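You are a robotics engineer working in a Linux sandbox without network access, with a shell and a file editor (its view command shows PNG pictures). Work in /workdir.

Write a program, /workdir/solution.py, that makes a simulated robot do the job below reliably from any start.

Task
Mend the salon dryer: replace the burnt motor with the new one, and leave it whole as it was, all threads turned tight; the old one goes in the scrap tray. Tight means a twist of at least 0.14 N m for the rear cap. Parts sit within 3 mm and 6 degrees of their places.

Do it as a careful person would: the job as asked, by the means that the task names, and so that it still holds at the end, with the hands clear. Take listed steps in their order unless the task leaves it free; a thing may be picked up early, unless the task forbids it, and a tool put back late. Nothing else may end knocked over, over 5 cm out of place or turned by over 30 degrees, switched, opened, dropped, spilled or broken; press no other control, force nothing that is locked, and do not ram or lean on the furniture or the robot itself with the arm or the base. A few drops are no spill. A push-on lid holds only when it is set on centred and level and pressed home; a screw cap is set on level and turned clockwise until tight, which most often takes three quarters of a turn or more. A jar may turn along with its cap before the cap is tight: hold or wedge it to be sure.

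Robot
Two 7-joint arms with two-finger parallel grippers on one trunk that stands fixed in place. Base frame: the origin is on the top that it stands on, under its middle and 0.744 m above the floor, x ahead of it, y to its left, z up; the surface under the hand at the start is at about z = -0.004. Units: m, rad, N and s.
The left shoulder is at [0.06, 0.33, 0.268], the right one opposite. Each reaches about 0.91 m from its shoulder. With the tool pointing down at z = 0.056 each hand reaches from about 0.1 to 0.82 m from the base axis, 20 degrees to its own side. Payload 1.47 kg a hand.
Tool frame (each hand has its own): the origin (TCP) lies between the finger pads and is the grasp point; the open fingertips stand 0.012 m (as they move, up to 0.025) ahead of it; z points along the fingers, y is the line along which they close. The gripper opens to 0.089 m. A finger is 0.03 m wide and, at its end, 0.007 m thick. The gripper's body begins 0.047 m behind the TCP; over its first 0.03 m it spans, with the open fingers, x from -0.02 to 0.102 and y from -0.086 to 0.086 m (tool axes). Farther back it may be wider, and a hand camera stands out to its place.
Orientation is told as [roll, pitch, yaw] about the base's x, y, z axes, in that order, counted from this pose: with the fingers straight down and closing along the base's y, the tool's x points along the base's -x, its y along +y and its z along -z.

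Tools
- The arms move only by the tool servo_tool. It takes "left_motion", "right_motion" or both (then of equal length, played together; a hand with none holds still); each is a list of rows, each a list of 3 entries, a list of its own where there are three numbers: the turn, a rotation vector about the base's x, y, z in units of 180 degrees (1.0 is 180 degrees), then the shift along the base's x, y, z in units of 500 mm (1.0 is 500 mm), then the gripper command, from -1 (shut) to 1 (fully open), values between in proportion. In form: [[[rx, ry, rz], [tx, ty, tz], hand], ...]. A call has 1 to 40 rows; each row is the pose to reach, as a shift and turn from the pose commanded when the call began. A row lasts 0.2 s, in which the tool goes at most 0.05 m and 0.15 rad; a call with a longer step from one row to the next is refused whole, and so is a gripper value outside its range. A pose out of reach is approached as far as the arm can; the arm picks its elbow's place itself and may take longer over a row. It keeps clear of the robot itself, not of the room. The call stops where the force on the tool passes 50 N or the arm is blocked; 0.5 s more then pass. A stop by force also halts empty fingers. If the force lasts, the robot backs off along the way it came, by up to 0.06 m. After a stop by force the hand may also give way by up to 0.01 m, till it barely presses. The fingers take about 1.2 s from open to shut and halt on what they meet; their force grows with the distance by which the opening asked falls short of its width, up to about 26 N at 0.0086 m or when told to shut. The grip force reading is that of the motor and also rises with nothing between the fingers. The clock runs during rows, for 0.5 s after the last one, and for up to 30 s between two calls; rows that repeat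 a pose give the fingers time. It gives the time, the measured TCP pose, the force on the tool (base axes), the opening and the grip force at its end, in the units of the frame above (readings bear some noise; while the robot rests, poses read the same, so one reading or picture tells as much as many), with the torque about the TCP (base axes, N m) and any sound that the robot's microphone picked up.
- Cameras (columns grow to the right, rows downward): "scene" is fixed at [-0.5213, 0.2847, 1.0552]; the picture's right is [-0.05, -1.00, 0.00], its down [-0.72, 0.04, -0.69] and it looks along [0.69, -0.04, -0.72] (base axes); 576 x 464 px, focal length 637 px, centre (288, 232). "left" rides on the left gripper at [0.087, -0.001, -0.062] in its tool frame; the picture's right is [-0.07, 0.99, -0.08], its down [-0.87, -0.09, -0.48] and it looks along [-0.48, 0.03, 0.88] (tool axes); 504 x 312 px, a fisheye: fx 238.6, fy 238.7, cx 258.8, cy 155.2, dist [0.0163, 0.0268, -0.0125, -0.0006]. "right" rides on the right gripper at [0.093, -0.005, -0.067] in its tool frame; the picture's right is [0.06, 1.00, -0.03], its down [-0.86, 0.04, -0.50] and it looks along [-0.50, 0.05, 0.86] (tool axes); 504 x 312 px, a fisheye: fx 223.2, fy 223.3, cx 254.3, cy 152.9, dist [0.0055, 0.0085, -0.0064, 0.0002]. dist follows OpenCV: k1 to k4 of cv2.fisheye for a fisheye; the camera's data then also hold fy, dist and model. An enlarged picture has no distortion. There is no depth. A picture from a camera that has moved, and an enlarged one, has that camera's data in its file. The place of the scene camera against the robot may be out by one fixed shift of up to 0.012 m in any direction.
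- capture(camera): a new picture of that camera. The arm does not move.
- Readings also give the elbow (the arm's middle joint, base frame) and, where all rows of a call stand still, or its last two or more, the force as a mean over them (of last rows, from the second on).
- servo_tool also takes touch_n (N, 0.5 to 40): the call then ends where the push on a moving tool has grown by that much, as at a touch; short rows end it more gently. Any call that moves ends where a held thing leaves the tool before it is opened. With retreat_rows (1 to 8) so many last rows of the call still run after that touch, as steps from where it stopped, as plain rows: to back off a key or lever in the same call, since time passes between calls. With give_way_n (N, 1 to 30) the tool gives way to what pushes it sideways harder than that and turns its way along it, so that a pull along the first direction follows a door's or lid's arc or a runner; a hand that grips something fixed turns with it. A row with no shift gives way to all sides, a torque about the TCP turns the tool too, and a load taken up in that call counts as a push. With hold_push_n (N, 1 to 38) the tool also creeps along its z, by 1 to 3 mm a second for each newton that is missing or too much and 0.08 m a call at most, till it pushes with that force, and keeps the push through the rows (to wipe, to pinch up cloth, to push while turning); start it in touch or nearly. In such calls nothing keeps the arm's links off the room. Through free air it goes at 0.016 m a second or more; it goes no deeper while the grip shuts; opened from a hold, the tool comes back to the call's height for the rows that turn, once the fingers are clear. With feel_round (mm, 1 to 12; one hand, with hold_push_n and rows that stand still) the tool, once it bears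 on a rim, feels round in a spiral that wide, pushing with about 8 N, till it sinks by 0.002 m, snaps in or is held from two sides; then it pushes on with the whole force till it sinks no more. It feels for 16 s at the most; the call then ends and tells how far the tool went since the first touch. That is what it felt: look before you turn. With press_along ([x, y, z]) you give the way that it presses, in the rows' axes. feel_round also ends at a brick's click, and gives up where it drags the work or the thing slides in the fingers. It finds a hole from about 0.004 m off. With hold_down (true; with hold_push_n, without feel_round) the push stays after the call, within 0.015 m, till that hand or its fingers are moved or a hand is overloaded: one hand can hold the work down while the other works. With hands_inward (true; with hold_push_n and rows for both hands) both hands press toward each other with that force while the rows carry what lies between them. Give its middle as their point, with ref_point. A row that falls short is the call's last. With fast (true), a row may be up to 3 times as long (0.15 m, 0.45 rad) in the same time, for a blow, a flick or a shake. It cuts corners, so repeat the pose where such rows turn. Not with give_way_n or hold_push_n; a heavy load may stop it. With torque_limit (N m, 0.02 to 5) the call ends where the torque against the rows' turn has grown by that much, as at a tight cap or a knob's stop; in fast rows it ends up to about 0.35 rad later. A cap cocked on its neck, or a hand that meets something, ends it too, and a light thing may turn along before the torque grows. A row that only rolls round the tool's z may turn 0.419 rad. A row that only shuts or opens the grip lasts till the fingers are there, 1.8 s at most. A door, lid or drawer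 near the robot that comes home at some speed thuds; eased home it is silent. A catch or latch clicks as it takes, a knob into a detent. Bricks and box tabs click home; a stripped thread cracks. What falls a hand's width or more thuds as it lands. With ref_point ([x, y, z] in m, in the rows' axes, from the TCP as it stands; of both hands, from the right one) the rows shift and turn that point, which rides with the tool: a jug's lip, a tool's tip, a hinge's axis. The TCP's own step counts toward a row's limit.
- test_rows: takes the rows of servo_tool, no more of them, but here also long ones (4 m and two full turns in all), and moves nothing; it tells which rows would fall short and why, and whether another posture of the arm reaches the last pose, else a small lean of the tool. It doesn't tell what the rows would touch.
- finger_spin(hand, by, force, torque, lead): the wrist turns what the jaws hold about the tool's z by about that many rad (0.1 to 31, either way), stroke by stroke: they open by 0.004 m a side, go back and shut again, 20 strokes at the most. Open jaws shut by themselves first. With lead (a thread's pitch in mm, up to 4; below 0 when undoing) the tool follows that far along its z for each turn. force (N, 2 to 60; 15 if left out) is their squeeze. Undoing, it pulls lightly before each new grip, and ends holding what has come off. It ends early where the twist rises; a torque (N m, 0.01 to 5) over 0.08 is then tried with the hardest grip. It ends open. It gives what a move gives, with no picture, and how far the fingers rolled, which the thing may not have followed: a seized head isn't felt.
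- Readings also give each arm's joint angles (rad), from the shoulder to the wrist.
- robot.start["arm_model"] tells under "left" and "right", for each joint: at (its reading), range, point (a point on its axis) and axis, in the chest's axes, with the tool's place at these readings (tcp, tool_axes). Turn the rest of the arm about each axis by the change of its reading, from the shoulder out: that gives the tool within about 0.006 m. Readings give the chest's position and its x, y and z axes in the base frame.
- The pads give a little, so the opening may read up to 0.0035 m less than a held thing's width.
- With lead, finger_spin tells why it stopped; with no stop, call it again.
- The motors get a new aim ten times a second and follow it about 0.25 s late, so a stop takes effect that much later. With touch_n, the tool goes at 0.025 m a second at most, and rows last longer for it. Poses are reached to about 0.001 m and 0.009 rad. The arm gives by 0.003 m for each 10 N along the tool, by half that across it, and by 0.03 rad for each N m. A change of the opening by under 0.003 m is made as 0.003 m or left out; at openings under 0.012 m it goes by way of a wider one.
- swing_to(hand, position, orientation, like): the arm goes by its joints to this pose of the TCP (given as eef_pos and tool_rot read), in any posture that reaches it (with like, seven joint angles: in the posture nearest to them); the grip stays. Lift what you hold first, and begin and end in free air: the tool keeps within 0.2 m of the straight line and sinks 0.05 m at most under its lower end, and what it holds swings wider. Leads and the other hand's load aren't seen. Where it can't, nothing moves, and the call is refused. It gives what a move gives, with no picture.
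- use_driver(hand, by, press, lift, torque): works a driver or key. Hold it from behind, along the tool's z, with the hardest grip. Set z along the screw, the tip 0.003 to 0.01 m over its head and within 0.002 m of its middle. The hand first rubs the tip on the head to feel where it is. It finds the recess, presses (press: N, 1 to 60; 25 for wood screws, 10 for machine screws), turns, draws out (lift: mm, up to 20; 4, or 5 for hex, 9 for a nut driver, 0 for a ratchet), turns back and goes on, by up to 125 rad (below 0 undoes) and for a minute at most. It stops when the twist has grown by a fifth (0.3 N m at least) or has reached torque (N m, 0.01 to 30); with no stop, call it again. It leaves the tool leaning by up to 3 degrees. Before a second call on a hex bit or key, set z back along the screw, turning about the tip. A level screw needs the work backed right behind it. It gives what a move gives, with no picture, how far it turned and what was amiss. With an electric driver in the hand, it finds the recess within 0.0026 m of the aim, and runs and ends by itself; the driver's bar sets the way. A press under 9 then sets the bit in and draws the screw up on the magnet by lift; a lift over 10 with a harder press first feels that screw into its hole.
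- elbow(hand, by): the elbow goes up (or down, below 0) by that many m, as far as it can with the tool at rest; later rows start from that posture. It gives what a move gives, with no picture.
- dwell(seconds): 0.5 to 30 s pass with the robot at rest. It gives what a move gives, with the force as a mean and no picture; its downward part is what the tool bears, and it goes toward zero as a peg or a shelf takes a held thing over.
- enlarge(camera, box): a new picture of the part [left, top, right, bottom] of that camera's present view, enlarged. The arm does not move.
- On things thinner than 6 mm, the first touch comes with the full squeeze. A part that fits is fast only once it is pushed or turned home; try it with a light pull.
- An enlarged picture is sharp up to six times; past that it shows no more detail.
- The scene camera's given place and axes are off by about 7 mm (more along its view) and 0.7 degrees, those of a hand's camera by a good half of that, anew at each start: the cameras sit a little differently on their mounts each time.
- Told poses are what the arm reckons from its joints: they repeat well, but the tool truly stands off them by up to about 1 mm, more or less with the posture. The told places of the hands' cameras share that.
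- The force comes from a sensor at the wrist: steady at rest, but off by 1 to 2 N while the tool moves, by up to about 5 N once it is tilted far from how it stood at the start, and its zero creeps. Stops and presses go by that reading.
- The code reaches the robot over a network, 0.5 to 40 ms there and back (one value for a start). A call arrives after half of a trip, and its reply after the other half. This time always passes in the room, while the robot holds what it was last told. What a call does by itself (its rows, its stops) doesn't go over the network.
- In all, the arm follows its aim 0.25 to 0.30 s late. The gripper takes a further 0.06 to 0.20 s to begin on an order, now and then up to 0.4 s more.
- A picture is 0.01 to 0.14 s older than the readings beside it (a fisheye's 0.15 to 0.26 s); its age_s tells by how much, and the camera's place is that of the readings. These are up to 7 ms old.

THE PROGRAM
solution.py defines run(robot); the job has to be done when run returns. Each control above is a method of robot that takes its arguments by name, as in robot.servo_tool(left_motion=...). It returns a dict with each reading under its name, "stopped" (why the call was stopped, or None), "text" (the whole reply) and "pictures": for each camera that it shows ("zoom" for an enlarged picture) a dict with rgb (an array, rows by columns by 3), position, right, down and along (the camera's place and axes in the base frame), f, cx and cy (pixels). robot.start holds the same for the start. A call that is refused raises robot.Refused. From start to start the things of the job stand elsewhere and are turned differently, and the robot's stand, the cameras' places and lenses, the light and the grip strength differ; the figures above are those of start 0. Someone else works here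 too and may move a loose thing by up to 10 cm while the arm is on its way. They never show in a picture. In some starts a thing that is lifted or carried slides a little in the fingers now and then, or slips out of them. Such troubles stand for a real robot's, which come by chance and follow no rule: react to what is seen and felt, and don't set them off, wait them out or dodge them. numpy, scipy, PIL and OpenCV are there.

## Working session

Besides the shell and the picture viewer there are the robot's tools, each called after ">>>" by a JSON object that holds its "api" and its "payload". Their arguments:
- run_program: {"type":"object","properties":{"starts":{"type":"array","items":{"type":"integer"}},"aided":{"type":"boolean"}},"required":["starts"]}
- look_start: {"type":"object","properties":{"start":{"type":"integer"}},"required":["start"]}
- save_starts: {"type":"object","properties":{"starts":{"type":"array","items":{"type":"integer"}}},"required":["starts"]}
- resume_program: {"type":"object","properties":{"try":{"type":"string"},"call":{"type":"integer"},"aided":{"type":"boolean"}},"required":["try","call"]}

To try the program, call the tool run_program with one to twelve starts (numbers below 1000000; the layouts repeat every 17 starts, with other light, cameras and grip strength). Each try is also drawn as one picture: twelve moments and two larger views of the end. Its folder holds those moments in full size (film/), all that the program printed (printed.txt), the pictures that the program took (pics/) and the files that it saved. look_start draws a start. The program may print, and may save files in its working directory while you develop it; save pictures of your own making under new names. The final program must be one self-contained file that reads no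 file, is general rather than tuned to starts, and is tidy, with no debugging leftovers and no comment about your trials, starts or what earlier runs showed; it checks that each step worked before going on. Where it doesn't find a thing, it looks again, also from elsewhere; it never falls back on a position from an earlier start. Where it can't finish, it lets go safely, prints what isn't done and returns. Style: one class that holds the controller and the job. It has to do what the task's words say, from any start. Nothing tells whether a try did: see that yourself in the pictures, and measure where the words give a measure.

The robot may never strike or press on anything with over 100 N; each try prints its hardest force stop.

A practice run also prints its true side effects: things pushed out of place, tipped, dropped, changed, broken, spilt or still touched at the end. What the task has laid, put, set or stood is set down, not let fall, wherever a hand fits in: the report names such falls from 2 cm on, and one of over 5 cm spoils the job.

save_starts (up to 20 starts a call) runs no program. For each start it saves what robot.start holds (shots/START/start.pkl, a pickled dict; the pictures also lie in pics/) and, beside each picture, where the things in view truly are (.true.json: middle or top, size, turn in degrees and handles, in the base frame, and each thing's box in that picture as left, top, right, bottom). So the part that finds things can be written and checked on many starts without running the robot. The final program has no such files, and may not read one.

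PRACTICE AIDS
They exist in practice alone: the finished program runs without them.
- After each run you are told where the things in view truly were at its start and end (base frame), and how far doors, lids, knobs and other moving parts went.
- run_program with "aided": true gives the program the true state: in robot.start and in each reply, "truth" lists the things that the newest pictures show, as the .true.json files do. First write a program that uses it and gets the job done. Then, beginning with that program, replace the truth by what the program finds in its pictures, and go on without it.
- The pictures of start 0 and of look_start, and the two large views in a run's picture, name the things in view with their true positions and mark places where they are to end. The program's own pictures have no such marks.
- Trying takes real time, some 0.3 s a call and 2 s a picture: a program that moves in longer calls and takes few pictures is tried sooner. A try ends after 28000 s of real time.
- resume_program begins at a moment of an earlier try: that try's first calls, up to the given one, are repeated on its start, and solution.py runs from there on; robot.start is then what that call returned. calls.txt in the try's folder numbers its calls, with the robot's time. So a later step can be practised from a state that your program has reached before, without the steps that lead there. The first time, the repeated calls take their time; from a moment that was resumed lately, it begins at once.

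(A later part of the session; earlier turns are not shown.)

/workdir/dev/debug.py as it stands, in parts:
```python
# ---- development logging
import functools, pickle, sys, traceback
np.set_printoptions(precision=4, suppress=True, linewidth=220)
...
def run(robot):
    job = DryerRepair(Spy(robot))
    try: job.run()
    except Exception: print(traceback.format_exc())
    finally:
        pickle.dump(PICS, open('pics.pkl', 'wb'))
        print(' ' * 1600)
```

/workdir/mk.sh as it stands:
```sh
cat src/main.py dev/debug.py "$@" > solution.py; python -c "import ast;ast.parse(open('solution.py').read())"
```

```bash
cd /workdir && cat $(ls -d runs/* | tail -1)/printed.txt | cut -c1-260
```

```text
  1 1.4 r rise<park_right<survey p[463.1  15.  449.7] r[0.0, -0.002, 0.0] F[0.4, 0.1, -0.3] Tz0.01 g0.0888
  2 3.3 r swing<park_right<survey p[ 196.4 -158.4  549.8] r[-0.002, -0.005, 0.197] F[0.0, -0.1, -0.1] Tz0.0 g0.0888
  3 6.8 l swing<go_to_lookout<survey p[365.8 424.4 419.6] r[-0.004, 0.3, -2.843] F[-0.4, 0.2, -0.2] Tz-0.01 g0.0888
  6 9.2 l swing<go_to_lookout<survey p[360.7 219.7 420.2] r[-0.002, 0.3, 2.794] F[0.2, -0.2, 0.6] Tz0.0 g0.0888
  9 11.7 l swing<go_to_lookout<survey p[232.5  60.3 419.8] r[-0.002, 0.3, 2.138] F[0.0, 0.0, 0.8] Tz0.0 g0.0888
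  12 13.8 l swing<go_to_lookout<lookouts p[233.   60.4 419.9] r[0.002, 0.3, 2.142] F[0.0, 0.1, 0.5] Tz0.01 g0.0888
SIGHT rear cap [0.3549 0.1442 0.1367] -> [0.3578 0.1387 0.1367] TRUE [0.356, 0.145, 0.108] top 0.126 tilt 0 yaw -10.0
  17 17.2 l swing<calibrate<survey p[357.6 139.2 306.6] r[0.002, 0.0, 2.567] F[-0.2, -0.4, -0.2] Tz0.0 g0.0888
  20 21.4 l swing<calibrate<survey p[357.8 138.5 196.4] r[-0.002, -0.003, 0.468] F[-0.1, -0.1, 0.1] Tz-0.01 g0.0888
  23 27.8 l swing<calibrate<survey p[358.1 139.  196.4] r[0.0, 0.002, -1.614] F[-0.3, -0.3, -0.4] Tz0.0 g0.0888
  26 32.0 l swing<calibrate<survey p[358.1 138.6 196.3] r[0.0, 0.001, 2.572] F[-0.2, -0.4, -0.3] Tz0.0 g0.0888
  29 35.0 l grip<feel_top<calibrate p[358.1 138.5 196.3] r[0.0, 0.001, 2.572] F[-0.1, -0.3, -0.2] Tz-0.01 g0.0
  30 40.7 l lower<feel_top<calibrate p[357.8 138.4 149.7] r[0.0, 0.001, 2.572] F[-0.6, 0.2, 0.5] Tz-0.01 g0.0 TOUCH
  31 41.5 l calibrate<survey<attempt p[357.1 138.8 158. ] r[0.0, 0.003, 2.572] F[-0.5, 0.0, -0.5] Tz0.0 g0.0
  32 43.8 l grip<calibrate<survey p[357.1 138.8 157.8] r[0.0, 0.003, 2.572] F[-0.4, 0.0, -0.5] Tz0.0 g0.0888
  33 44.6 l calibrate<survey<attempt p[357.8 139.2 144.3] r[0.0, 0.001, 2.572] F[-0.2, 0.0, 0.0] Tz0.01 g0.0888
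  36 46.6 l rise<calibrate<survey p[357.3 138.8 220.2] r[-0.002, 0.005, 2.572] F[0.1, -0.2, -0.6] Tz0.01 g0.0888
CALIB [0.356  0.1451 0.1257] [ 0.0034 -0.0096 -0.     -0.0043 -0.0001  0.0062] TRUE [0.356, 0.145, 0.108] top 0.126 tilt 0 yaw -10.0
  37 48.2 l swing<go_over<reach_for p[431.4 252.4 209. ] r[0.002, -0.004, 3.138] F[-0.1, 0.0, -0.4] Tz0.0 g0.0888
REACH [0.4309 0.2522 0.014 ] [0.2 0. ]
  41 56.8 l move_clear<measure_table<attempt p[431.2 251.9  33.7] r[0.002, -0.003, 3.135] F[-0.5, -0.2, 0.1] Tz0.0 g0.0888
  42 58.7 l grip<feel_top<measure_table p[431.2 251.9  33.7] r[0.002, -0.003, 3.135] F[-0.5, -0.1, 0.1] Tz0.01 g0.0
  43 61.5 l lower<feel_top<measure_table p[430.7 251.9  17.3] r[0.002, -0.003, 3.137] F[-0.2, 0.0, 0.0] Tz0.01 g0.0 TOUCH
  44 63.1 l rise<measure_table<attempt p[430.8 252.3 208.7] r[0.002, -0.002, 3.137] F[0.0, -0.2, -0.2] Tz0.01 g0.0
TABLE -0.0067 0.969 handle -125.00000000000001 tray (array([0.2769, 0.3122, 0.011 ]), np.float64(0.051107729356722593))
  45 65.3 l swing<go_over<top_on_dryer p[356.4 145.  213.5] r[-0.001, -0.002, -2.18] F[-0.1, -0.3, 0.0] Tz0.01 g0.0
  46 66.8 l move_clear<top_on_dryer<remove_cap p[355.5 144.9 191.1] r[-0.003, -0.002, -2.18] F[0.0, -0.2, -0.2] Tz0.0 g0.0
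  47 72.1 l lower<feel_top<top_on_dryer p[356.5 144.4 149.9] r[-0.001, -0.002, -2.18] F[-0.3, -0.1, 0.6] Tz0.01 g0.0 TOUCH
  48 72.9 l top_on_dryer<remove_cap<attempt p[355.7 144.9 162.3] r[-0.001, -0.002, -2.18] F[-0.1, 0.6, -0.4] Tz0.0 g0.0
FELT rear cap [0.356  0.1451 0.1259] [0.356  0.1451 0.1257] TRUE [0.356, 0.145, 0.108] top 0.126 tilt 0 yaw -10.0
  49 74.6 l grip<open_round<grasp_cap p[355.8 144.8 161.9] r[-0.001, -0.002, -2.18] F[-0.5, 0.1, -0.6] Tz0.0 g0.0704
   open rear cap TRUE [0.356, 0.145, 0.108] top 0.126 tilt 0 yaw -10.0
  50 75.4 l grasp_cap<unscrew_cap<remove_cap p[355.6 145.1 176.1] r[-0.001, -0.002, -2.18] F[-0.7, -0.3, -0.6] Tz0.0 g0.0704
  51 80.5 l swing<grasp_cap<unscrew_cap p[356.1 145.3 176.6] r[-0.002, 0.0, 0.183] F[0.0, -0.2, -0.2] Tz-0.01 g0.0704
   open rear cap TRUE [0.356, 0.145, 0.108] top 0.126 tilt 0 yaw -10.0
  52 83.1 l move_clear<grasp<grasp_cap p[355.7 145.3 123.5] r[-0.002, 0.002, 0.183] F[-0.3, -0.2, 0.0] Tz0.0 g0.0704
  53 85.0 l grip<squeeze<grasp p[355.7 145.2 123.7] r[0.0, 0.0, 0.185] F[-0.2, -0.6, 0.3] Tz0.0 g0.0545
  54 92.6 l roll<unscrew_cap<remove_cap p[355.9 145.1 125.8] r[-0.002, 0.002, -1.295] F[-0.4, -0.1, -0.4] Tz0.01 g0.0545
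  55 93.8 l grip<unscrew_cap<remove_cap p[355.9 145.1 125.8] r[-0.002, 0.002, -1.299] F[-0.2, 0.0, -0.5] Tz0.0 g0.0683
  56 96.7 l roll<unscrew_cap<remove_cap p[356.4 144.8 125.6] r[-0.001, 0.002, 0.178] F[-0.3, 0.0, -0.4] Tz0.0 g0.0683
  57 98.6 l grip<squeeze<unscrew_cap p[355.9 144.8 125.9] r[0.0, 0.002, 0.18] F[-0.5, -0.1, -0.4] Tz0.0 g0.0545
  58 106.2 l roll<unscrew_cap<remove_cap p[356.4 145.  128.2] r[-0.002, 0.0, -1.302] F[-0.9, -0.4, -0.6] Tz-0.01 g0.0545
  59 107.3 l grip<unscrew_cap<remove_cap p[356.4 144.9 128.2] r[-0.002, 0.0, -1.302] F[-0.3, -0.2, -0.6] Tz0.0 g0.0683
  60 110.4 l roll<unscrew_cap<remove_cap p[356.  144.9 127.9] r[-0.002, 0.002, 0.178] F[-0.5, 0.3, -0.3] Tz-0.01 g0.0683
  61 112.1 l grip<squeeze<unscrew_cap p[356. 145. 128.] r[-0.002, 0.001, 0.185] F[-0.3, 0.0, -0.3] Tz0.0 g0.0547
  62 119.7 l roll<unscrew_cap<remove_cap p[355.6 144.9 130.9] r[0.0, 0.0, -1.295] F[-0.5, -0.6, -0.5] Tz0.0 g0.0547
  63 120.8 l unscrew_cap<remove_cap<attempt p[355.5 144.9 130.8] r[0.0, 0.0, -1.297] F[-0.5, -0.4, -0.5] Tz0.0 g0.0547
  64 122.6 l unscrew_cap<remove_cap<attempt p[355.7 144.8 135.1] r[0.0, 0.0, -1.297] F[-0.3, -0.4, -1.0] Tz-0.01 g0.0547
  65 123.5 l rise<remove_cap<attempt p[356.  144.9 213.3] r[0.0, 0.0, -1.299] F[-0.3, -0.3, -0.6] Tz0.0 g0.0547
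  66 126.5 l swing<go_over<reach_for p[431.  252.  212.6] r[0.0, -0.002, 3.14] F[-0.2, -0.3, -0.7] Tz0.0 g0.0547
REACH [0.4309 0.2522 0.0183] [0.2 0. ]
  70 134.6 l move_clear<put_down<put_aside p[431.2 252.2  51. ] r[0.0, -0.002, 3.131] F[-0.4, -0.1, -0.1] Tz-0.01 g0.0547
  71 138.1 l lower<put_down<put_aside p[431.5 251.7  26.2] r[0.0, -0.002, 3.131] F[0.1, 0.1, -0.4] Tz-0.02 g0.0547 TOUCH
  72 139.2 l grip<open_round<put_down p[431.5 251.7  26.1] r[0.0, -0.002, 3.131] F[0.0, 0.0, -0.6] Tz0.0 g0.0697
   open rear cap TRUE [0.431, 0.252, 0.01] top 0.028 tilt 0 yaw -11.0
  73 140.8 l rise<put_down<put_aside p[430.7 252.  212.9] r[0.0, 0.0, 3.131] F[-0.2, 0.0, -0.7] Tz0.0 g0.0697
  74 142.7 r grip<hold_dryer<pull_out p[ 196.7 -157.9  549.8] r[-0.002, -0.004, 0.197] F[-0.2, 0.2, -0.2] Tz-0.01 g0.0
  75 144.8 r swing<hold_dryer<pull_out p[307.   75.2 387.2] r[0.449, -0.002, -0.569] F[0.1, -0.5, -0.1] Tz0.03 g0.0
  76 156.6 r move_clear<hold_dryer<pull_out p[307.2  74.7 107.3] r[0.45, 0.002, -0.569] F[-0.1, -0.6, -0.2] Tz0.0 g0.0
  77 159.2 r lower<hold_dryer<pull_out p[307.8  74.7  90.5] r[0.45, 0.002, -0.569] F[0.1, -1.1, 0.4] Tz0.04 g0.0 TOUCH
  78 161.6 r hold_dryer<pull_out<remove_filter p[308.1  75.3  90.3] r[0.459, 0.002, -0.571] F[-1.6, -3.7, 9.9] Tz0.02 g0.0
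  79 163.9 l swing<go_over<top_on_dryer p[356.  145.1 212.9] r[-0.002, 0.004, -2.18] F[-0.1, -0.2, -0.8] Tz0.0 g0.0697
  80 166.2 l move_clear<top_on_dryer<pull_out p[356.  145.1 168.8] r[-0.002, 0.002, -2.18] F[-0.2, -0.1, -0.7] Tz-0.01 g0.0697
  81 167.9 l grip<feel_top<top_on_dryer p[356.  145.1 168.9] r[-0.002, 0.002, -2.18] F[-0.2, 0.0, -0.7] Tz0.0 g0.0
  82 171.6 l lower<feel_top<top_on_dryer p[356.  145.2 143.2] r[-0.002, 0.002, -2.18] F[-0.3, 0.2, 0.0] Tz0.0 g0.0 TOUCH
  83 172.4 l top_on_dryer<pull_out<remove_filter p[355.7 145.3 155.1] r[0.0, 0.002, -2.18] F[-0.5, -0.3, -0.8] Tz-0.02 g0.0
FELT lint filter [0.356  0.1451 0.1192] [0.356  0.1451 0.1192] TRUE [0.356, 0.145, 0.109] top 0.119 tilt 0 yaw -128.0
  84 173.9 l grip<open_round<grasp p[355.8 145.3 155.1] r[0.0, 0.002, -2.18] F[-0.3, -0.2, -0.8] Tz-0.01 g0.0607
   open lint filter TRUE [0.356, 0.145, 0.109] top 0.119 tilt 0 yaw -128.0
  85 175.7 l move_clear<grasp<pull_out p[355.9 145.1 124.7] r[-0.002, 0.002, -2.18] F[-0.1, -0.2, -0.4] Tz0.0 g0.0607
  86 177.6 l grip<squeeze<grasp p[355.9 145.  124.7] r[-0.002, 0.004, -2.18] F[-0.1, 0.0, 0.0] Tz0.0 g0.0444
  87 182.2 l pull_out<remove_filter<attempt p[355.7 145.3 164.3] r[0.0, 0.004, -2.18] F[-0.4, 0.0, -0.4] Tz-0.01 g0.0444
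  88 183.2 l rise<pull_out<remove_filter p[356.5 144.7 214.1] r[0.0, 0.004, -2.18] F[-0.3, -0.1, -0.6] Tz-0.01 g0.0444
  89 185.7 l swing<go_over<reach_for p[530.9 248.3 213.4] r[0.002, -0.002, 2.974] F[-0.3, -0.1, -0.5] Tz-0.01 g0.0444
REACH [0.5309 0.2482 0.0183] [0. 0.]
  93 194.0 l move_clear<put_down<put_aside p[530.9 248.5  44.4] r[0.002, -0.002, 2.974] F[-0.2, -0.3, -0.5] Tz0.0 g0.0444
  94 197.6 l lower<put_down<put_aside p[531.2 247.9  19.9] r[0.002, 0.0, 2.974] F[-0.3, -0.1, 0.3] Tz0.0 g0.0444 TOUCH
  95 198.7 l grip<open_round<put_down p[531.2 247.9  19.9] r[0.002, 0.0, 2.974] F[-0.5, -0.2, -0.3] Tz0.0 g0.0607
   open lint filter TRUE [0.531, 0.248, 0.003] top 0.013 tilt 0 yaw 167.0
  96 200.3 l rise<put_down<put_aside p[530.1 248.7 213.4] r[0.002, 0.0, 2.974] F[-0.2, -0.3, -1.2] Tz-0.02 g0.0607
  97 202.8 l swing<go_over<top_on_dryer p[355.8 145.1 213.3] r[0.004, 0.001, -2.183] F[-0.1, 0.1, -0.7] Tz-0.01 g0.0607
  98 204.4 l move_clear<top_on_dryer<pull_out p[356.3 145.2 186.7] r[0.004, 0.0, -2.183] F[-0.6, -0.2, -0.6] Tz-0.01 g0.0607
  99 205.9 l grip<feel_top<top_on_dryer p[356.1 145.2 186.6] r[0.004, 0.001, -2.183] F[-0.6, -0.1, -0.4] Tz-0.01 g0.0
  100 211.8 l lower<feel_top<top_on_dryer p[356.2 145.1 138.8] r[0.002, 0.001, -2.183] F[-0.4, -0.1, -0.7] Tz-0.01 g0.0 TOUCH
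  101 212.6 l top_on_dryer<pull_out<scrap_old_motor p[355.9 145.4 151.7] r[0.004, 0.001, -2.183] F[-0.3, -0.3, -0.5] Tz-0.01 g0.0
FELT burnt motor [0.356  0.1451 0.1148] [0.356  0.1451 0.1134] TRUE [0.357, 0.145, 0.093] top 0.114 tilt 0 yaw -128.0
  102 214.2 l grip<open_round<grasp p[355.9 145.4 151.7] r[0.004, 0.001, -2.183] F[-0.1, -0.3, -0.7] Tz-0.01 g0.0515
   open burnt motor TRUE [0.357, 0.145, 0.093] top 0.114 tilt 0 yaw -128.0
  103 215.8 l move_clear<grasp<pull_out p[356.2 145.1 124. ] r[0.004, 0.001, -2.183] F[-0.2, -0.3, -0.5] Tz0.0 g0.0515
  104 216.9 l grip<squeeze<grasp p[356.3 145.  124.1] r[0.004, 0.001, -2.183] F[-0.1, -0.4, -0.5] Tz0.02 g0.0357
  105 221.5 l pull_out<scrap_old_motor<attempt p[356.2 145.  164.5] r[0.004, 0.001, -2.183] F[0.0, 0.1, -1.4] Tz-0.01 g0.0357
  106 222.6 l rise<pull_out<scrap_old_motor p[355.6 145.1 214.1] r[0.004, 0.001, -2.183] F[0.0, -0.1, -1.6] Tz-0.01 g0.0357
  107 225.2 l swing<go_over<reach_for p[276.5 312.3 213.5] r[0.002, 0.001, 3.058] F[0.0, -0.4, -1.1] Tz-0.01 g0.0357
REACH [0.2769 0.3122 0.0503] [0.  0.1]
  109 227.6 r rise<park_right<release_dryer p[307.7  74.3 437.5] r[0.45, 0.0, -0.571] F[0.0, -0.7, -0.6] Tz0.01 g0.0
  110 229.5 r swing<park_right<release_dryer p[ 197.1 -157.5  549.8] r[0.002, -0.002, 0.2] F[-0.4, -0.2, -0.8] Tz0.0 g0.0
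  113 236.7 l move_clear<put_down<scrap_old_motor p[277.7 312.2  74.1] r[0.003, -0.094, 3.058] F[-0.4, 0.2, -1.6] Tz0.0 g0.0357
  114 240.0 l lower<put_down<scrap_old_motor p[278.  312.2  51.6] r[0.003, -0.094, 3.058] F[-0.3, -0.1, -0.4] Tz-0.01 g0.0357 TOUCH
  115 241.2 l grip<open_round<put_down p[278.1 312.1  51.5] r[0.004, -0.103, 3.058] F[-0.3, 0.0, -1.1] Tz-0.01 g0.0515
   open burnt motor TRUE [0.276, 0.312, 0.018] top 0.04 tilt 0 yaw 172.0
  116 242.8 l rise<put_down<scrap_old_motor p[277.2 312.3 212.6] r[0.004, -0.101, 3.058] F[-0.6, -0.2, -1.5] Tz-0.01 g0.0515
SIGHT burnt motor [0.2769 0.3122 0.0399] -> [0.2763 0.3122 0.0399] TRUE [0.276, 0.312, 0.018] top 0.04 tilt 0 yaw 172.0
   open new motor TRUE [0.226, 0.195, 0.014] top 0.036 tilt 0 yaw 29.0
  121 246.0 l rise<go_to_lookout<lookouts p[277.7 312.1 323.4] r[0.004, -0.101, 3.06] F[-0.2, 0.1, -0.9] Tz-0.01 g0.0515
  122 247.1 l swing<go_to_lookout<lookouts p[361.1 219.8 420.6] r[-0.005, 0.297, 2.794] F[-0.2, -0.3, -0.4] Tz-0.01 g0.0515
SIGHT new motor [0.4309 0.2482 0.0359] -> None TRUE [0.226, 0.195, 0.014] top 0.036 tilt 0 yaw 29.0
SIGHT new motor [0.2349 0.1962 0.0359] -> [0.2254 0.196  0.0359] TRUE [0.226, 0.195, 0.014] top 0.036 tilt 0 yaw 29.0
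  129 252.3 l swing<go_over<reach_for p[225.  196.6 213. ] r[0.0, 0.002, 1.456] F[-0.3, -0.1, -0.9] Tz0.0 g0.0515
REACH [0.2254 0.196  0.0449] [-1.    0.15]
SIGHT new motor [0.2254 0.196  0.0359] -> [0.2262 0.1947 0.0359] TRUE [0.226, 0.195, 0.014] top 0.036 tilt 0 yaw 29.0
  133 259.0 l move_clear<pick_up<fit p[225.8 195.2  86.1] r[0.0, -0.147, 1.461] F[-0.2, 0.0, -0.9] Tz-0.01 g0.0515
SIGHT new motor [0.2262 0.1947 0.0359] -> [0.2262 0.1947 0.0359] TRUE [0.226, 0.195, 0.014] top 0.036 tilt 0 yaw 29.0
   open new motor TRUE [0.226, 0.195, 0.014] top 0.036 tilt 0 yaw 29.0
  136 262.2 l move_clear<grasp<pick_up p[225.1 194.4  46.1] r[0.0, -0.148, 1.459] F[-0.3, -0.2, -0.6] Tz-0.02 g0.0515
  137 263.6 l grip<squeeze<grasp p[226.  194.5  46.8] r[0.0, -0.147, 1.459] F[-0.7, -0.2, -0.5] Tz-0.02 g0.0352
  140 266.2 l rise<pick_up<fit p[225.5 195.5 213.5] r[0.002, -0.148, 1.459] F[-0.2, -0.3, -2.0] Tz-0.02 g0.0352
PICKED new motor [ 0.0014 -0.      0.0108] 0.15 0.01629259587413323 [0.2255 0.1957 0.2026] TRUE [0.225, 0.196, 0.181] top 0.202 tilt 0 yaw 29.0
  141 269.6 l swing<go_over<insert p[356.2 144.9 213.1] r[0.002, 0.004, -2.183] F[-0.5, -0.1, -1.6] Tz-0.01 g0.0352
INHAND new motor [ 0.0019 -0.0001  0.0105] 0.143 [0.357  0.1465 0.2026] TRUE [0.358, 0.148, 0.181] top 0.206 tilt 9 yaw 180.0
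  144 273.1 l move_clear<insert<fit p[356.3 145.2 168.4] r[0.002, -0.136, -2.182] F[-0.4, -0.2, -1.9] Tz0.0 g0.0352
  145 278.9 l lower<insert<fit p[356.7 145.2 125.3] r[0.003, -0.143, -2.182] F[-0.3, -0.2, 0.1] Tz-0.03 g0.0352 TOUCH
  146 280.1 l grip<open_round<insert p[355.5 144.6 125.4] r[0.003, -0.143, -2.182] F[-0.4, 0.1, -0.9] Tz0.01 g0.0513
   open new motor TRUE [0.356, 0.144, 0.093] top 0.115 tilt 0 yaw -180.0
  147 281.2 l insert<fit<fit_motor p[355.6 145.2 173.5] r[0.003, -0.143, -2.182] F[-0.3, 0.1, -0.9] Tz0.0 g0.0513
  148 282.1 l swing<fit<fit_motor p[356.  145.6 173.2] r[-0.002, -0.005, -2.18] F[-0.4, -0.1, -0.8] Tz-0.01 g0.0513
  149 283.5 l grip<fit<fit_motor p[355.9 145.5 173.2] r[-0.002, -0.005, -2.18] F[-0.2, -0.2, -0.8] Tz-0.01 g0.02
  150 289.1 l lower<fit<fit_motor p[357.3 145.2 138.7] r[-0.002, -0.003, -2.182] F[-0.5, -0.4, 0.1] Tz-0.02 g0.02 TOUCH
  151 289.9 l fit<fit_motor<attempt p[355.3 145.4 163.8] r[0.0, -0.003, -2.18] F[-0.1, -0.1, -1.0] Tz-0.01 g0.02
SIGHT new motor [0.356  0.1451 0.1134] -> [0.3558 0.1442 0.1134] TRUE [0.356, 0.144, 0.092] top 0.114 tilt 0 yaw -180.0
  154 291.9 l rise<fit<fit_motor p[355.9 144.8 213.4] r[0.0, -0.003, -2.18] F[-0.6, -0.2, -1.0] Tz-0.02 g0.02
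  155 293.2 l grip<open_round<pick_up p[355.9 144.7 213.4] r[0.0, -0.003, -2.18] F[-0.7, -0.2, -1.1] Tz-0.01 g0.06
   open lint filter TRUE [0.531, 0.248, 0.003] top 0.013 tilt 0 yaw 167.0
  156 295.8 l swing<go_over<reach_for p[531.4 248.7 213.4] r[0.003, -0.002, 2.969] F[-0.4, -0.2, -1.1] Tz-0.01 g0.06
REACH [0.5309 0.2482 0.0186] [0. 0.]
SIGHT lint filter [0.5309 0.2482 0.0136] -> [0.5318 0.2476 0.0136] TRUE [0.531, 0.248, 0.003] top 0.013 tilt 0 yaw 167.0
  160 303.5 l move_clear<pick_up<fit p[531.6 247.9  63.7] r[0.002, -0.002, 2.969] F[-0.6, 0.4, -0.5] Tz0.0 g0.06
SIGHT lint filter [0.5318 0.2476 0.0136] -> [0.5322 0.2479 0.0136] TRUE [0.531, 0.248, 0.003] top 0.013 tilt 0 yaw 167.0
   open lint filter TRUE [0.531, 0.248, 0.003] top 0.013 tilt 0 yaw 167.0
  163 306.9 l move_clear<grasp<pick_up p[531.5 247.9  18.8] r[0.002, -0.002, 2.969] F[-0.3, -0.2, -0.9] Tz0.0 g0.06
  164 308.6 l grip<squeeze<grasp p[531.6 247.9  18.9] r[0.002, -0.002, 2.969] F[-0.3, 0.0, -0.7] Tz0.0 g0.0444
  167 311.1 l rise<pick_up<fit p[531.3 248.1 213.2] r[0.002, -0.002, 2.969] F[-0.7, -0.3, -1.0] Tz-0.01 g0.0444
PICKED lint filter [ 0.0006 -0.      0.0053] 0.0 0.01846736702232461 [0.5319 0.248  0.2079] TRUE [0.531, 0.248, 0.198] top 0.208 tilt 0 yaw 167.0
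  168 313.6 l swing<go_over<insert p[355.9 144.9 213.2] r[-0.004, 0.0, -2.182] F[-0.4, 0.4, -0.8] Tz0.0 g0.0444
INHAND lint filter [-0.0002 -0.0002  0.005 ] 0.0 [0.356  0.1451 0.2083] TRUE [0.356, 0.145, 0.198] top 0.208 tilt 0 yaw -128.0
  171 317.9 l move_clear<insert<fit p[356.2 145.1 146.5] r[-0.004, 0.0, -2.182] F[-0.5, 0.0, -0.7] Tz-0.01 g0.0444
  172 321.7 l lower<insert<fit p[356.6 144.4 124.9] r[0.0, -0.002, -2.183] F[-1.1, -0.3, -0.1] Tz-0.01 g0.0444 TOUCH
  173 322.9 l grip<open_round<insert p[356.4 145.  124.7] r[0.0, -0.002, -2.183] F[-0.4, -0.1, -0.7] Tz0.0 g0.0607
   open lint filter TRUE [0.356, 0.144, 0.109] top 0.12 tilt 0 yaw -128.0
  174 323.8 l insert<fit<fit_filter p[355.9 145.4 178.8] r[0.0, -0.002, -2.183] F[-0.4, -0.2, -1.2] Tz-0.01 g0.0607
  175 324.6 l swing<fit<fit_filter p[356.2 145.2 178.6] r[0.0, -0.002, -2.183] F[-0.5, -0.2, -1.1] Tz-0.01 g0.0607
  176 326.0 l grip<fit<fit_filter p[356.2 145.  179.5] r[0.0, -0.002, -2.183] F[-0.5, -0.1, -1.2] Tz0.0 g0.0297
  177 331.0 l lower<fit<fit_filter p[356.7 144.5 144.1] r[0.0, -0.002, -2.183] F[-0.9, -0.4, 0.7] Tz-0.02 g0.0297 TOUCH
  178 331.8 l fit<fit_filter<attempt p[356.1 144.9 168.7] r[0.0, -0.002, -2.183] F[-0.4, -0.4, -0.8] Tz-0.01 g0.0297
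SIGHT lint filter [0.356  0.1451 0.1192] -> [0.356  0.1441 0.1192] TRUE [0.356, 0.144, 0.109] top 0.12 tilt 1 yaw -128.0
  181 333.8 l rise<fit<fit_filter p[356.  145.4 213. ] r[0.0, -0.002, -2.183] F[-0.6, -0.4, -1.0] Tz-0.01 g0.0297
  182 335.1 l grip<open_round<pick_up p[356.1 145.4 213.1] r[0.002, -0.002, -2.183] F[-0.7, -0.7, -1.3] Tz-0.01 g0.0697
   open rear cap TRUE [0.431, 0.252, 0.01] top 0.028 tilt 0 yaw -11.0
  183 337.5 l swing<go_over<reach_for p[431.6 252.6 213.6] r[0.002, -0.004, 3.131] F[-0.8, -0.7, -1.0] Tz-0.01 g0.0697
REACH [0.4309 0.2522 0.0262] [0.2 0. ]
SIGHT rear cap [0.4309 0.2522 0.0282] -> [0.4315 0.2521 0.0282] TRUE [0.431, 0.252, 0.01] top 0.028 tilt 0 yaw -11.0
  187 344.5 l move_clear<pick_up<fit_cap p[430.9 252.   77.8] r[0.002, -0.004, 3.131] F[-0.3, -0.3, -1.0] Tz-0.01 g0.0697
SIGHT rear cap [0.4315 0.2521 0.0282] -> [0.4314 0.2522 0.0282] TRUE [0.431, 0.252, 0.01] top 0.028 tilt 0 yaw -11.0
   open rear cap TRUE [0.431, 0.252, 0.01] top 0.028 tilt 0 yaw -11.0
  190 348.2 l move_clear<grasp<pick_up p[431.5 252.1  26. ] r[0.002, -0.004, 3.131] F[-0.4, 0.0, -0.8] Tz0.01 g0.0697
  191 349.9 l grip<squeeze<grasp p[431.4 252.2  25.8] r[0.002, -0.004, 3.131] F[-0.4, -0.2, -0.6] Tz0.0 g0.0547
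  194 352.6 l rise<pick_up<fit_cap p[431.  252.4 213.3] r[0.002, -0.004, 3.131] F[-0.6, -0.1, -1.2] Tz-0.01 g0.0547
PICKED rear cap [-0.      0.     -0.0024] 0.0 0.006288844348475137 [0.431  0.2524 0.2157] TRUE [0.431, 0.252, 0.198] top 0.215 tilt 0 yaw -11.0
  195 354.9 l swing<go_over<insert p[355.9 145.1 213. ] r[0.003, -0.002, -2.185] F[-0.3, -0.5, -1.5] Tz-0.01 g0.0547
INHAND rear cap [-0.0004 -0.0003 -0.0018] -0.006 [0.3557 0.145  0.2148] TRUE [0.356, 0.145, 0.197] top 0.215 tilt 0 yaw 44.0
  198 358.7 l move_clear<insert<fit_cap p[356.1 145.5 159.9] r[-0.001, 0.007, -2.178] F[-0.6, -0.3, -1.1] Tz0.0 g0.0547
  199 363.2 l lower<insert<fit_cap p[356.2 145.2 127.8] r[-0.001, 0.007, -2.178] F[-1.0, -0.1, -0.5] Tz-0.02 g0.0547 TOUCH
  200 364.4 l grip<open_round<insert p[356.2 145.2 127.8] r[-0.001, 0.007, -2.178] F[-0.4, -0.2, -1.1] Tz0.0 g0.0697
   open rear cap TRUE [0.356, 0.145, 0.112] top 0.13 tilt 0 yaw 45.0
  201 365.4 l insert<fit_cap<attempt p[356.5 145.  186.4] r[0.002, 0.007, -2.178] F[-0.2, 0.0, -1.1] Tz-0.02 g0.0697
   open rear cap TRUE [0.356, 0.145, 0.112] top 0.13 tilt 0 yaw 45.0
  202 366.1 l grasp_cap<fit_cap<attempt p[356.2 144.9 185.5] r[-0.002, 0.007, -2.178] F[-0.2, -0.1, -1.2] Tz0.0 g0.0697
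  203 367.9 l swing<grasp_cap<fit_cap p[356.1 144.9 178.1] r[0.0, 0.004, -1.297] F[-0.5, -0.2, -0.9] Tz0.0 g0.0697
   open rear cap TRUE [0.356, 0.145, 0.112] top 0.13 tilt 0 yaw 45.0
  204 370.5 l move_clear<grasp<grasp_cap p[356.  145.  126.7] r[0.0, 0.003, -1.299] F[-0.4, -0.2, -0.7] Tz-0.01 g0.0697
  205 372.4 l grip<squeeze<grasp p[355.8 145.1 126.5] r[0.0, 0.003, -1.3] F[-0.5, -0.2, -0.7] Tz0.0 g0.0547
  206 374.8 l roll<fit_cap<attempt p[356.4 144.4 125.8] r[-0.003, 0.003, -2.501] F[-0.6, 0.1, 2.9] Tz0.02 g0.0547
  207 377.1 l roll<fit_cap<attempt p[356.5 145.  125.3] r[-0.005, 0.003, 2.585] F[-0.1, 1.3, 2.5] Tz0.02 g0.0547
  208 379.5 l roll<fit_cap<attempt p[356.8 145.4 125. ] r[-0.003, 0.002, 1.387] F[-0.4, 0.4, 2.6] Tz0.03 g0.0547
  209 381.8 l roll<fit_cap<attempt p[356.6 144.8 124.5] r[0.0, -0.002, 0.181] F[0.1, 1.1, 2.6] Tz0.03 g0.0547
  210 383.4 l grip<fit_cap<attempt p[356.6 144.8 124.4] r[0.0, -0.002, 0.181] F[-0.4, -0.1, -1.2] Tz-0.01 g0.0676
  211 386.4 l roll<fit_cap<attempt p[355.4 145.6 121.8] r[0.0, -0.003, -1.295] F[-0.1, -0.4, -0.7] Tz-0.01 g0.0676
  212 388.3 l grip<squeeze<fit_cap p[355.7 145.6 122.1] r[0.002, -0.003, -1.297] F[-0.2, -0.4, -0.4] Tz-0.01 g0.0541
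  213 390.6 l roll<fit_cap<attempt p[357.  144.9 121.7] r[-0.003, -0.002, -2.496] F[-0.5, 0.8, 4.4] Tz0.02 g0.0541
  214 393.0 l roll<fit_cap<attempt p[357.1 144.4 120.9] r[-0.002, -0.003, 2.585] F[-0.6, 0.0, 4.3] Tz0.03 g0.0541
  215 395.3 l roll<fit_cap<attempt p[356.3 144.2 120.4] r[-0.005, -0.004, 1.382] F[-0.5, -1.8, 2.3] Tz0.02 g0.0541
  216 397.7 l roll<fit_cap<attempt p[356.2 144.9 120. ] r[0.0, -0.004, 0.183] F[-2.1, 0.7, 3.8] Tz0.03 g0.0541
  217 399.3 l grip<fit_cap<attempt p[356.  145.  119.9] r[-0.002, -0.004, 0.183] F[-0.3, -0.2, -1.2] Tz0.0 g0.0681
  218 402.2 l roll<fit_cap<attempt p[355.4 145.2 117.5] r[0.0, -0.004, -1.297] F[-0.1, -0.3, -1.2] Tz-0.01 g0.0681
  219 404.1 l grip<squeeze<fit_cap p[356.3 144.8 118.5] r[0.002, -0.004, -1.297] F[0.0, -1.1, 1.6] Tz0.02 g0.0545
  220 406.2 l roll<fit_cap<attempt p[355.8 145.2 118.1] r[-0.003, -0.002, -2.161] F[-1.5, 0.6, 0.7] Tz-0.18 g0.0545 stopped in row 8 (left hand): the torque grew by the amount asked; the commanded pose is now the measured one
  221 407.4 l grip<open_round<grasp_cap p[356.8 145.1 118. ] r[-0.003, -0.002, -2.152] F[-0.3, -0.4, -1.2] Tz0.0 g0.0704
   open rear cap TRUE [0.355, 0.145, 0.108] top 0.125 tilt 0 yaw 165.0
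  222 408.4 l grasp_cap<fit_cap<attempt p[356.6 144.9 175.9] r[-0.002, -0.002, -2.152] F[-0.3, -0.3, -1.4] Tz-0.01 g0.0704
  223 409.7 l swing<grasp_cap<fit_cap p[355.8 144.9 175.9] r[-0.004, -0.002, -2.698] F[-0.4, -0.2, -1.0] Tz-0.01 g0.0704
   open rear cap TRUE [0.355, 0.145, 0.108] top 0.125 tilt 0 yaw 165.0
  224 412.3 l move_clear<grasp<grasp_cap p[356.  145.4 123. ] r[-0.005, -0.002, -2.698] F[-0.1, 0.0, -1.3] Tz-0.01 g0.0704
  225 414.2 l grip<squeeze<grasp p[356.1 145.5 123.3] r[-0.005, -0.002, -2.698] F[-0.3, -0.2, -1.2] Tz-0.01 g0.0547
  226 415.6 l roll<fit_cap<attempt p[356.5 145.1 123.3] r[-0.003, -0.002, -2.744] F[0.5, -0.9, -1.0] Tz0.17 g0.0547
  227 416.9 l roll<fit_cap<attempt p[356.7 144.5 123.5] r[-0.003, -0.002, -2.794] F[0.6, -1.4, -1.3] Tz0.23 g0.0547
  228 418.3 l roll<fit_cap<attempt p[356.5 144.6 123.5] r[-0.002, 0.0, -2.843] F[0.4, -0.8, -1.1] Tz0.21 g0.0547
  229 419.7 l roll<fit_cap<attempt p[356.7 144.5 123.5] r[-0.003, -0.002, -2.892] F[0.3, -1.3, -0.9] Tz0.22 g0.0547
  230 421.0 l roll<fit_cap<attempt p[356.8 144.4 123.5] r[-0.003, 0.0, -2.934] F[0.7, -2.0, -1.4] Tz0.64 g0.0547
  231 422.2 l grip<open_round<fit_cap p[356.2 144.8 123.7] r[-0.004, 0.0, -2.951] F[-0.4, -0.3, -1.0] Tz-0.01 g0.0699
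   open rear cap TRUE [0.356, 0.144, 0.107] top 0.125 tilt 0 yaw 152.0
  232 423.3 l rise<fit_cap<attempt p[355.5 144.9 214.3] r[-0.002, 0.002, -2.951] F[0.1, -0.5, -1.0] Tz-0.01 g0.0699
The dryer is mended.
                                                                                                                                                                                                                                                                    
```

```bash
cd /workdir && ls runs/018_start3 && du -sh runs/018_start3 && df -h . | tail -1 && python - <<'E'
import re
s=open('dev/debug.py').read()
s=s.replace("import functools, pickle, sys, traceback","import builtins, functools, pickle, sys, traceback\n_LOG = open('log.txt', 'w')\ndef print(*a):\n    builtins.print(*a, file=_LOG, flush=True)\n    if str(a[0]).startswith(('Setback', 'Stopped', 'The dryer', 'Traceback')): builtins.print(str(a[0])[-260:])")
s=s.replace("        print(' ' * 1600)\n","")
open('dev/debug.py','w').write(s)
E
sh mk.sh
```

```text
calls.txt
film
film.png
pics
pics.pkl
printed.txt
solution.py
36M	runs/018_start3
/dev/vda        252G  2.2G   79G   3% /
```

>>> {"api": "run_program", "payload": {"starts": [0,1,2,4,5,6,9,13], "aided": true}}

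```text
start 0: the program ran to its end; ended at 418 s after 319 calls; force stops 0; side effects: none; picture: runs/019_start0/film.png
truly, at the start (base frame, m): new motor middle [0.321, 0.059, 0.018], turned -73.0 degrees; lint filter middle [0.247, 0.111, 0.117], turned -133.0 degrees; rear cap middle [0.247, 0.111, 0.116], turned -46.0 degrees; scrap top [0.235, 0.308, 0.0], turned -78.0 degrees; leaflet middle [0.495, 0.006, 0.139], turned -134.0 degrees; salon dryer middle [0.192, 0.053, 0.054], turned -133.0 degrees; scrap tray middle [0.235, 0.308, 0.009], turned -78.0 degrees
truly, at the end (base frame, m): lint filter middle [0.246, 0.109, 0.118], turned -133.0 degrees; rear cap middle [0.351, 0.197, 0.014], turned -42.0 degrees; burnt motor middle [0.248, 0.312, 0.022], turned 173.0 degrees; scrap top [0.235, 0.308, 0.0], turned -78.0 degrees
Setback: the lint filter does not sit in its place
Stopped: the lint filter is not to be seen standing on the table. Not done: fit the lint filter; screw the rear cap tight.

start 1: the program ran to its end; ended at 254 s after 135 calls; force stops 0; side effects: hd burnt is still touched; picture: runs/019_start1/film.png
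truly, at the start (base frame, m): new motor middle [0.107, 0.205, 0.018], turned 12.0 degrees; lint filter middle [0.313, 0.25, 0.113], turned -86.0 degrees; rear cap middle [0.313, 0.25, 0.112], turned 6.0 degrees; scrap top [0.192, 0.321, 0.001], turned -82.0 degrees; leaflet middle [0.551, 0.165, 0.13], turned -97.0 degrees; salon dryer middle [0.318, 0.174, 0.052], turned -86.0 degrees; scrap tray middle [0.192, 0.321, 0.008], turned -82.0 degrees
truly, at the end (base frame, m): new motor middle [0.107, 0.205, 0.018], turned 12.0 degrees; lint filter middle [0.423, 0.42, 0.007], turned -167.0 degrees; rear cap middle [0.33, 0.38, 0.014], turned 25.0 degrees; burnt motor middle [0.194, 0.029, 0.389], turned 105.0 degrees; scrap top [0.192, 0.321, 0.001], turned -82.0 degrees; salon dryer middle [0.318, 0.174, 0.052], turned -86.0 degrees
Stopped: the scrap tray is not to be seen. Not done: put the burnt motor in the scrap tray; fit the new motor; fit the lint filter; screw the rear cap tight.

start 2: the program ran to its end; ended at 208 s after 100 calls; force stops 0; side effects: hd body is still touched; hd filter is still touched; picture: runs/019_start2/film.png
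truly, at the start (base frame, m): new motor middle [0.233, 0.208, 0.02], turned -109.0 degrees; lint filter middle [0.322, 0.18, 0.12], turned -94.0 degrees; rear cap middle [0.322, 0.18, 0.118], turned -94.0 degrees; scrap top [0.24, 0.345, 0.001], turned -43.0 degrees; salon dryer middle [0.317, 0.099, 0.055], turned -94.0 degrees; leaflet middle [0.56, 0.102, 0.133], turned -102.0 degrees; scrap tray middle [0.24, 0.345, 0.011], turned -43.0 degrees
truly, at the end (base frame, m): new motor middle [0.233, 0.208, 0.02], turned -109.0 degrees; lint filter middle [0.475, 0.401, 0.036], turned -166.0 degrees; rear cap middle [0.376, 0.309, 0.016], turned -88.0 degrees; burnt motor middle [0.475, 0.401, 0.02], turned -166.0 degrees; scrap top [0.24, 0.345, 0.001], turned -43.0 degrees; salon dryer middle [0.318, 0.099, 0.055], turned -93.0 degrees; leaflet middle [0.56, 0.102, 0.133], turned -102.0 degrees; scrap tray middle [0.24, 0.345, 0.011], turned -43.0 degrees
Setback: the left hand met something
Stopped: the left hand met something. Not done: take off the lint filter; put the burnt motor in the scrap tray; fit the new motor; fit the lint filter; screw the rear cap tight.

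start 4: the program ran to its end; ended at 456 s after 264 calls; force stops 0; side effects: none; picture: runs/019_start4/film.png
truly, at the start (base frame, m): new motor middle [0.186, 0.085, 0.014], turned 172.0 degrees; lint filter middle [0.347, 0.214, 0.111], turned -90.0 degrees; rear cap middle [0.347, 0.214, 0.11], turned 43.0 degrees; scrap top [0.241, 0.384, -0.005], turned -119.0 degrees; salon dryer middle [0.347, 0.135, 0.048], turned -90.0 degrees; leaflet middle [0.601, 0.088, 0.13], turned -94.0 degrees; scrap tray middle [0.241, 0.384, 0.003], turned -119.0 degrees
truly, at the end (base frame, m): new motor middle [0.348, 0.214, 0.094], turned -29.0 degrees; lint filter middle [0.348, 0.214, 0.111], turned -95.0 degrees; rear cap middle [0.348, 0.214, 0.109], turned -15.0 degrees; burnt motor middle [0.242, 0.384, 0.017], turned -163.0 degrees; scrap top [0.241, 0.384, -0.005], turned -119.0 degrees; salon dryer middle [0.347, 0.135, 0.048], turned -91.0 degrees; scrap tray middle [0.241, 0.384, 0.003], turned -119.0 degrees; leaflet middle [0.601, 0.088, 0.13], turned -94.0 degrees
Setback: stopped in row 5 (left hand): the held thing left the tool; the commanded pose is now the measured one
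The dryer is mended.

start 5: the program ran to its end; ended at 444 s after 267 calls; force stops 0; side effects: none; picture: runs/019_start5/film.png
truly, at the start (base frame, m): new motor middle [0.076, 0.135, 0.017], turned -68.0 degrees; lint filter middle [0.292, 0.141, 0.117], turned -130.0 degrees; rear cap middle [0.292, 0.141, 0.116], turned -12.0 degrees; scrap top [0.272, 0.315, -0.001], turned -123.0 degrees; leaflet middle [0.474, 0.039, 0.133], turned -143.0 degrees; salon dryer middle [0.24, 0.08, 0.053], turned -130.0 degrees; scrap tray middle [0.272, 0.315, 0.008], turned -123.0 degrees
truly, at the end (base frame, m): new motor middle [0.292, 0.139, 0.099], turned 68.0 degrees; lint filter middle [0.292, 0.139, 0.117], turned -137.0 degrees; rear cap middle [0.292, 0.14, 0.115], turned 124.0 degrees; burnt motor middle [0.278, 0.315, 0.021], turned 174.0 degrees; scrap top [0.272, 0.315, -0.001], turned -123.0 degrees; salon dryer middle [0.24, 0.079, 0.053], turned -131.0 degrees; leaflet middle [0.474, 0.039, 0.133], turned -143.0 degrees; scrap tray middle [0.272, 0.315, 0.008], turned -123.0 degrees
The dryer is mended.

start 6: the program ran to its end; ended at 505 s after 341 calls; force stops 0; side effects: none; picture: runs/019_start6/film.png
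truly, at the start (base frame, m): new motor middle [0.036, 0.107, 0.012], turned 162.0 degrees; lint filter middle [0.323, 0.16, 0.107], turned -129.0 degrees; rear cap middle [0.323, 0.16, 0.106], turned -129.0 degrees; scrap top [0.267, 0.302, -0.005], turned -119.0 degrees; salon dryer middle [0.275, 0.101, 0.046], turned -129.0 degrees; leaflet middle [0.454, -0.052, 0.128], turned -109.0 degrees; scrap tray middle [0.267, 0.302, 0.004], turned -119.0 degrees
truly, at the end (base frame, m): new motor middle [0.324, 0.16, 0.09], turned -30.0 degrees; lint filter middle [0.324, 0.16, 0.107], turned -127.0 degrees; rear cap middle [0.324, 0.16, 0.106], turned 93.0 degrees; burnt motor middle [0.261, 0.307, 0.016], turned 176.0 degrees; scrap top [0.267, 0.302, -0.005], turned -119.0 degrees; salon dryer middle [0.275, 0.101, 0.046], turned -130.0 degrees; scrap tray middle [0.267, 0.302, 0.004], turned -119.0 degrees; leaflet middle [0.454, -0.052, 0.128], turned -109.0 degrees
Setback: the new motor does not show clearly in the fingers
The dryer is mended.

start 9: the program ran to its end; ended at 196 s after 93 calls; force stops 0; side effects: hd body is still touched; hd filter is still touched; picture: runs/019_start9/film.png
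truly, at the start (base frame, m): new motor middle [0.115, -0.006, 0.019], turned -85.0 degrees; lint filter middle [0.313, 0.145, 0.12], turned -96.0 degrees; rear cap middle [0.313, 0.145, 0.118], turned -96.0 degrees; scrap top [0.295, 0.278, 0.001], turned -126.0 degrees; salon dryer middle [0.304, 0.064, 0.055], turned -96.0 degrees; leaflet middle [0.574, 0.199, 0.126], turned -113.0 degrees; scrap tray middle [0.295, 0.278, 0.009], turned -126.0 degrees
truly, at the end (base frame, m): new motor middle [0.115, -0.006, 0.019], turned -85.0 degrees; lint filter middle [0.347, 0.417, 0.036], turned -98.0 degrees; rear cap middle [0.432, 0.353, 0.015], turned -89.0 degrees; burnt motor middle [0.347, 0.417, 0.019], turned -98.0 degrees; scrap top [0.295, 0.278, 0.001], turned -126.0 degrees; salon dryer middle [0.304, 0.065, 0.055], turned -96.0 degrees; scrap tray middle [0.295, 0.278, 0.009], turned -126.0 degrees; leaflet middle [0.574, 0.199, 0.126], turned -113.0 degrees
Setback: the left hand met something
Stopped: the left hand finds no way down to the table there. Not done: take off the lint filter; put the burnt motor in the scrap tray; fit the new motor; fit the lint filter; screw the rear cap tight.

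start 13: the program ran to its end; ended at 47 s after 36 calls; force stops 0; side effects: none; picture: runs/019_start13/film.png
truly, at the start (base frame, m): new motor middle [0.015, 0.188, 0.014], turned 25.0 degrees; lint filter middle [0.324, 0.128, 0.108], turned -136.0 degrees; rear cap middle [0.324, 0.128, 0.108], turned 32.0 degrees; scrap top [0.378, 0.291, -0.003], turned -133.0 degrees; leaflet middle [0.465, 0.025, 0.123], turned -140.0 degrees; salon dryer middle [0.27, 0.075, 0.048], turned -136.0 degrees; scrap tray middle [0.378, 0.291, 0.006], turned -133.0 degrees
truly, at the end (base frame, m): new motor middle [0.015, 0.188, 0.014], turned 25.0 degrees; lint filter middle [0.324, 0.128, 0.108], turned -136.0 degrees; rear cap middle [0.324, 0.128, 0.108], turned 32.0 degrees; scrap top [0.378, 0.291, -0.003], turned -133.0 degrees; salon dryer middle [0.27, 0.075, 0.048], turned -136.0 degrees; leaflet middle [0.465, 0.025, 0.123], turned -140.0 degrees; scrap tray middle [0.378, 0.291, 0.006], turned -133.0 degrees
Setback: the left hand finds no way down to the table there
Setback: the left hand finds no way down to the table there
Setback: the left hand finds no way down to the table there
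Setback: the left hand finds no way down to the table there
Setback: the left hand finds no way down to the table there
Stopped: the left hand finds no way down to the table there. Not done: measure the table; take off the rear cap; take off the lint filter; put the burnt motor in the scrap tray; fit the new motor; fit the lint filter; screw the rear cap tight.
```

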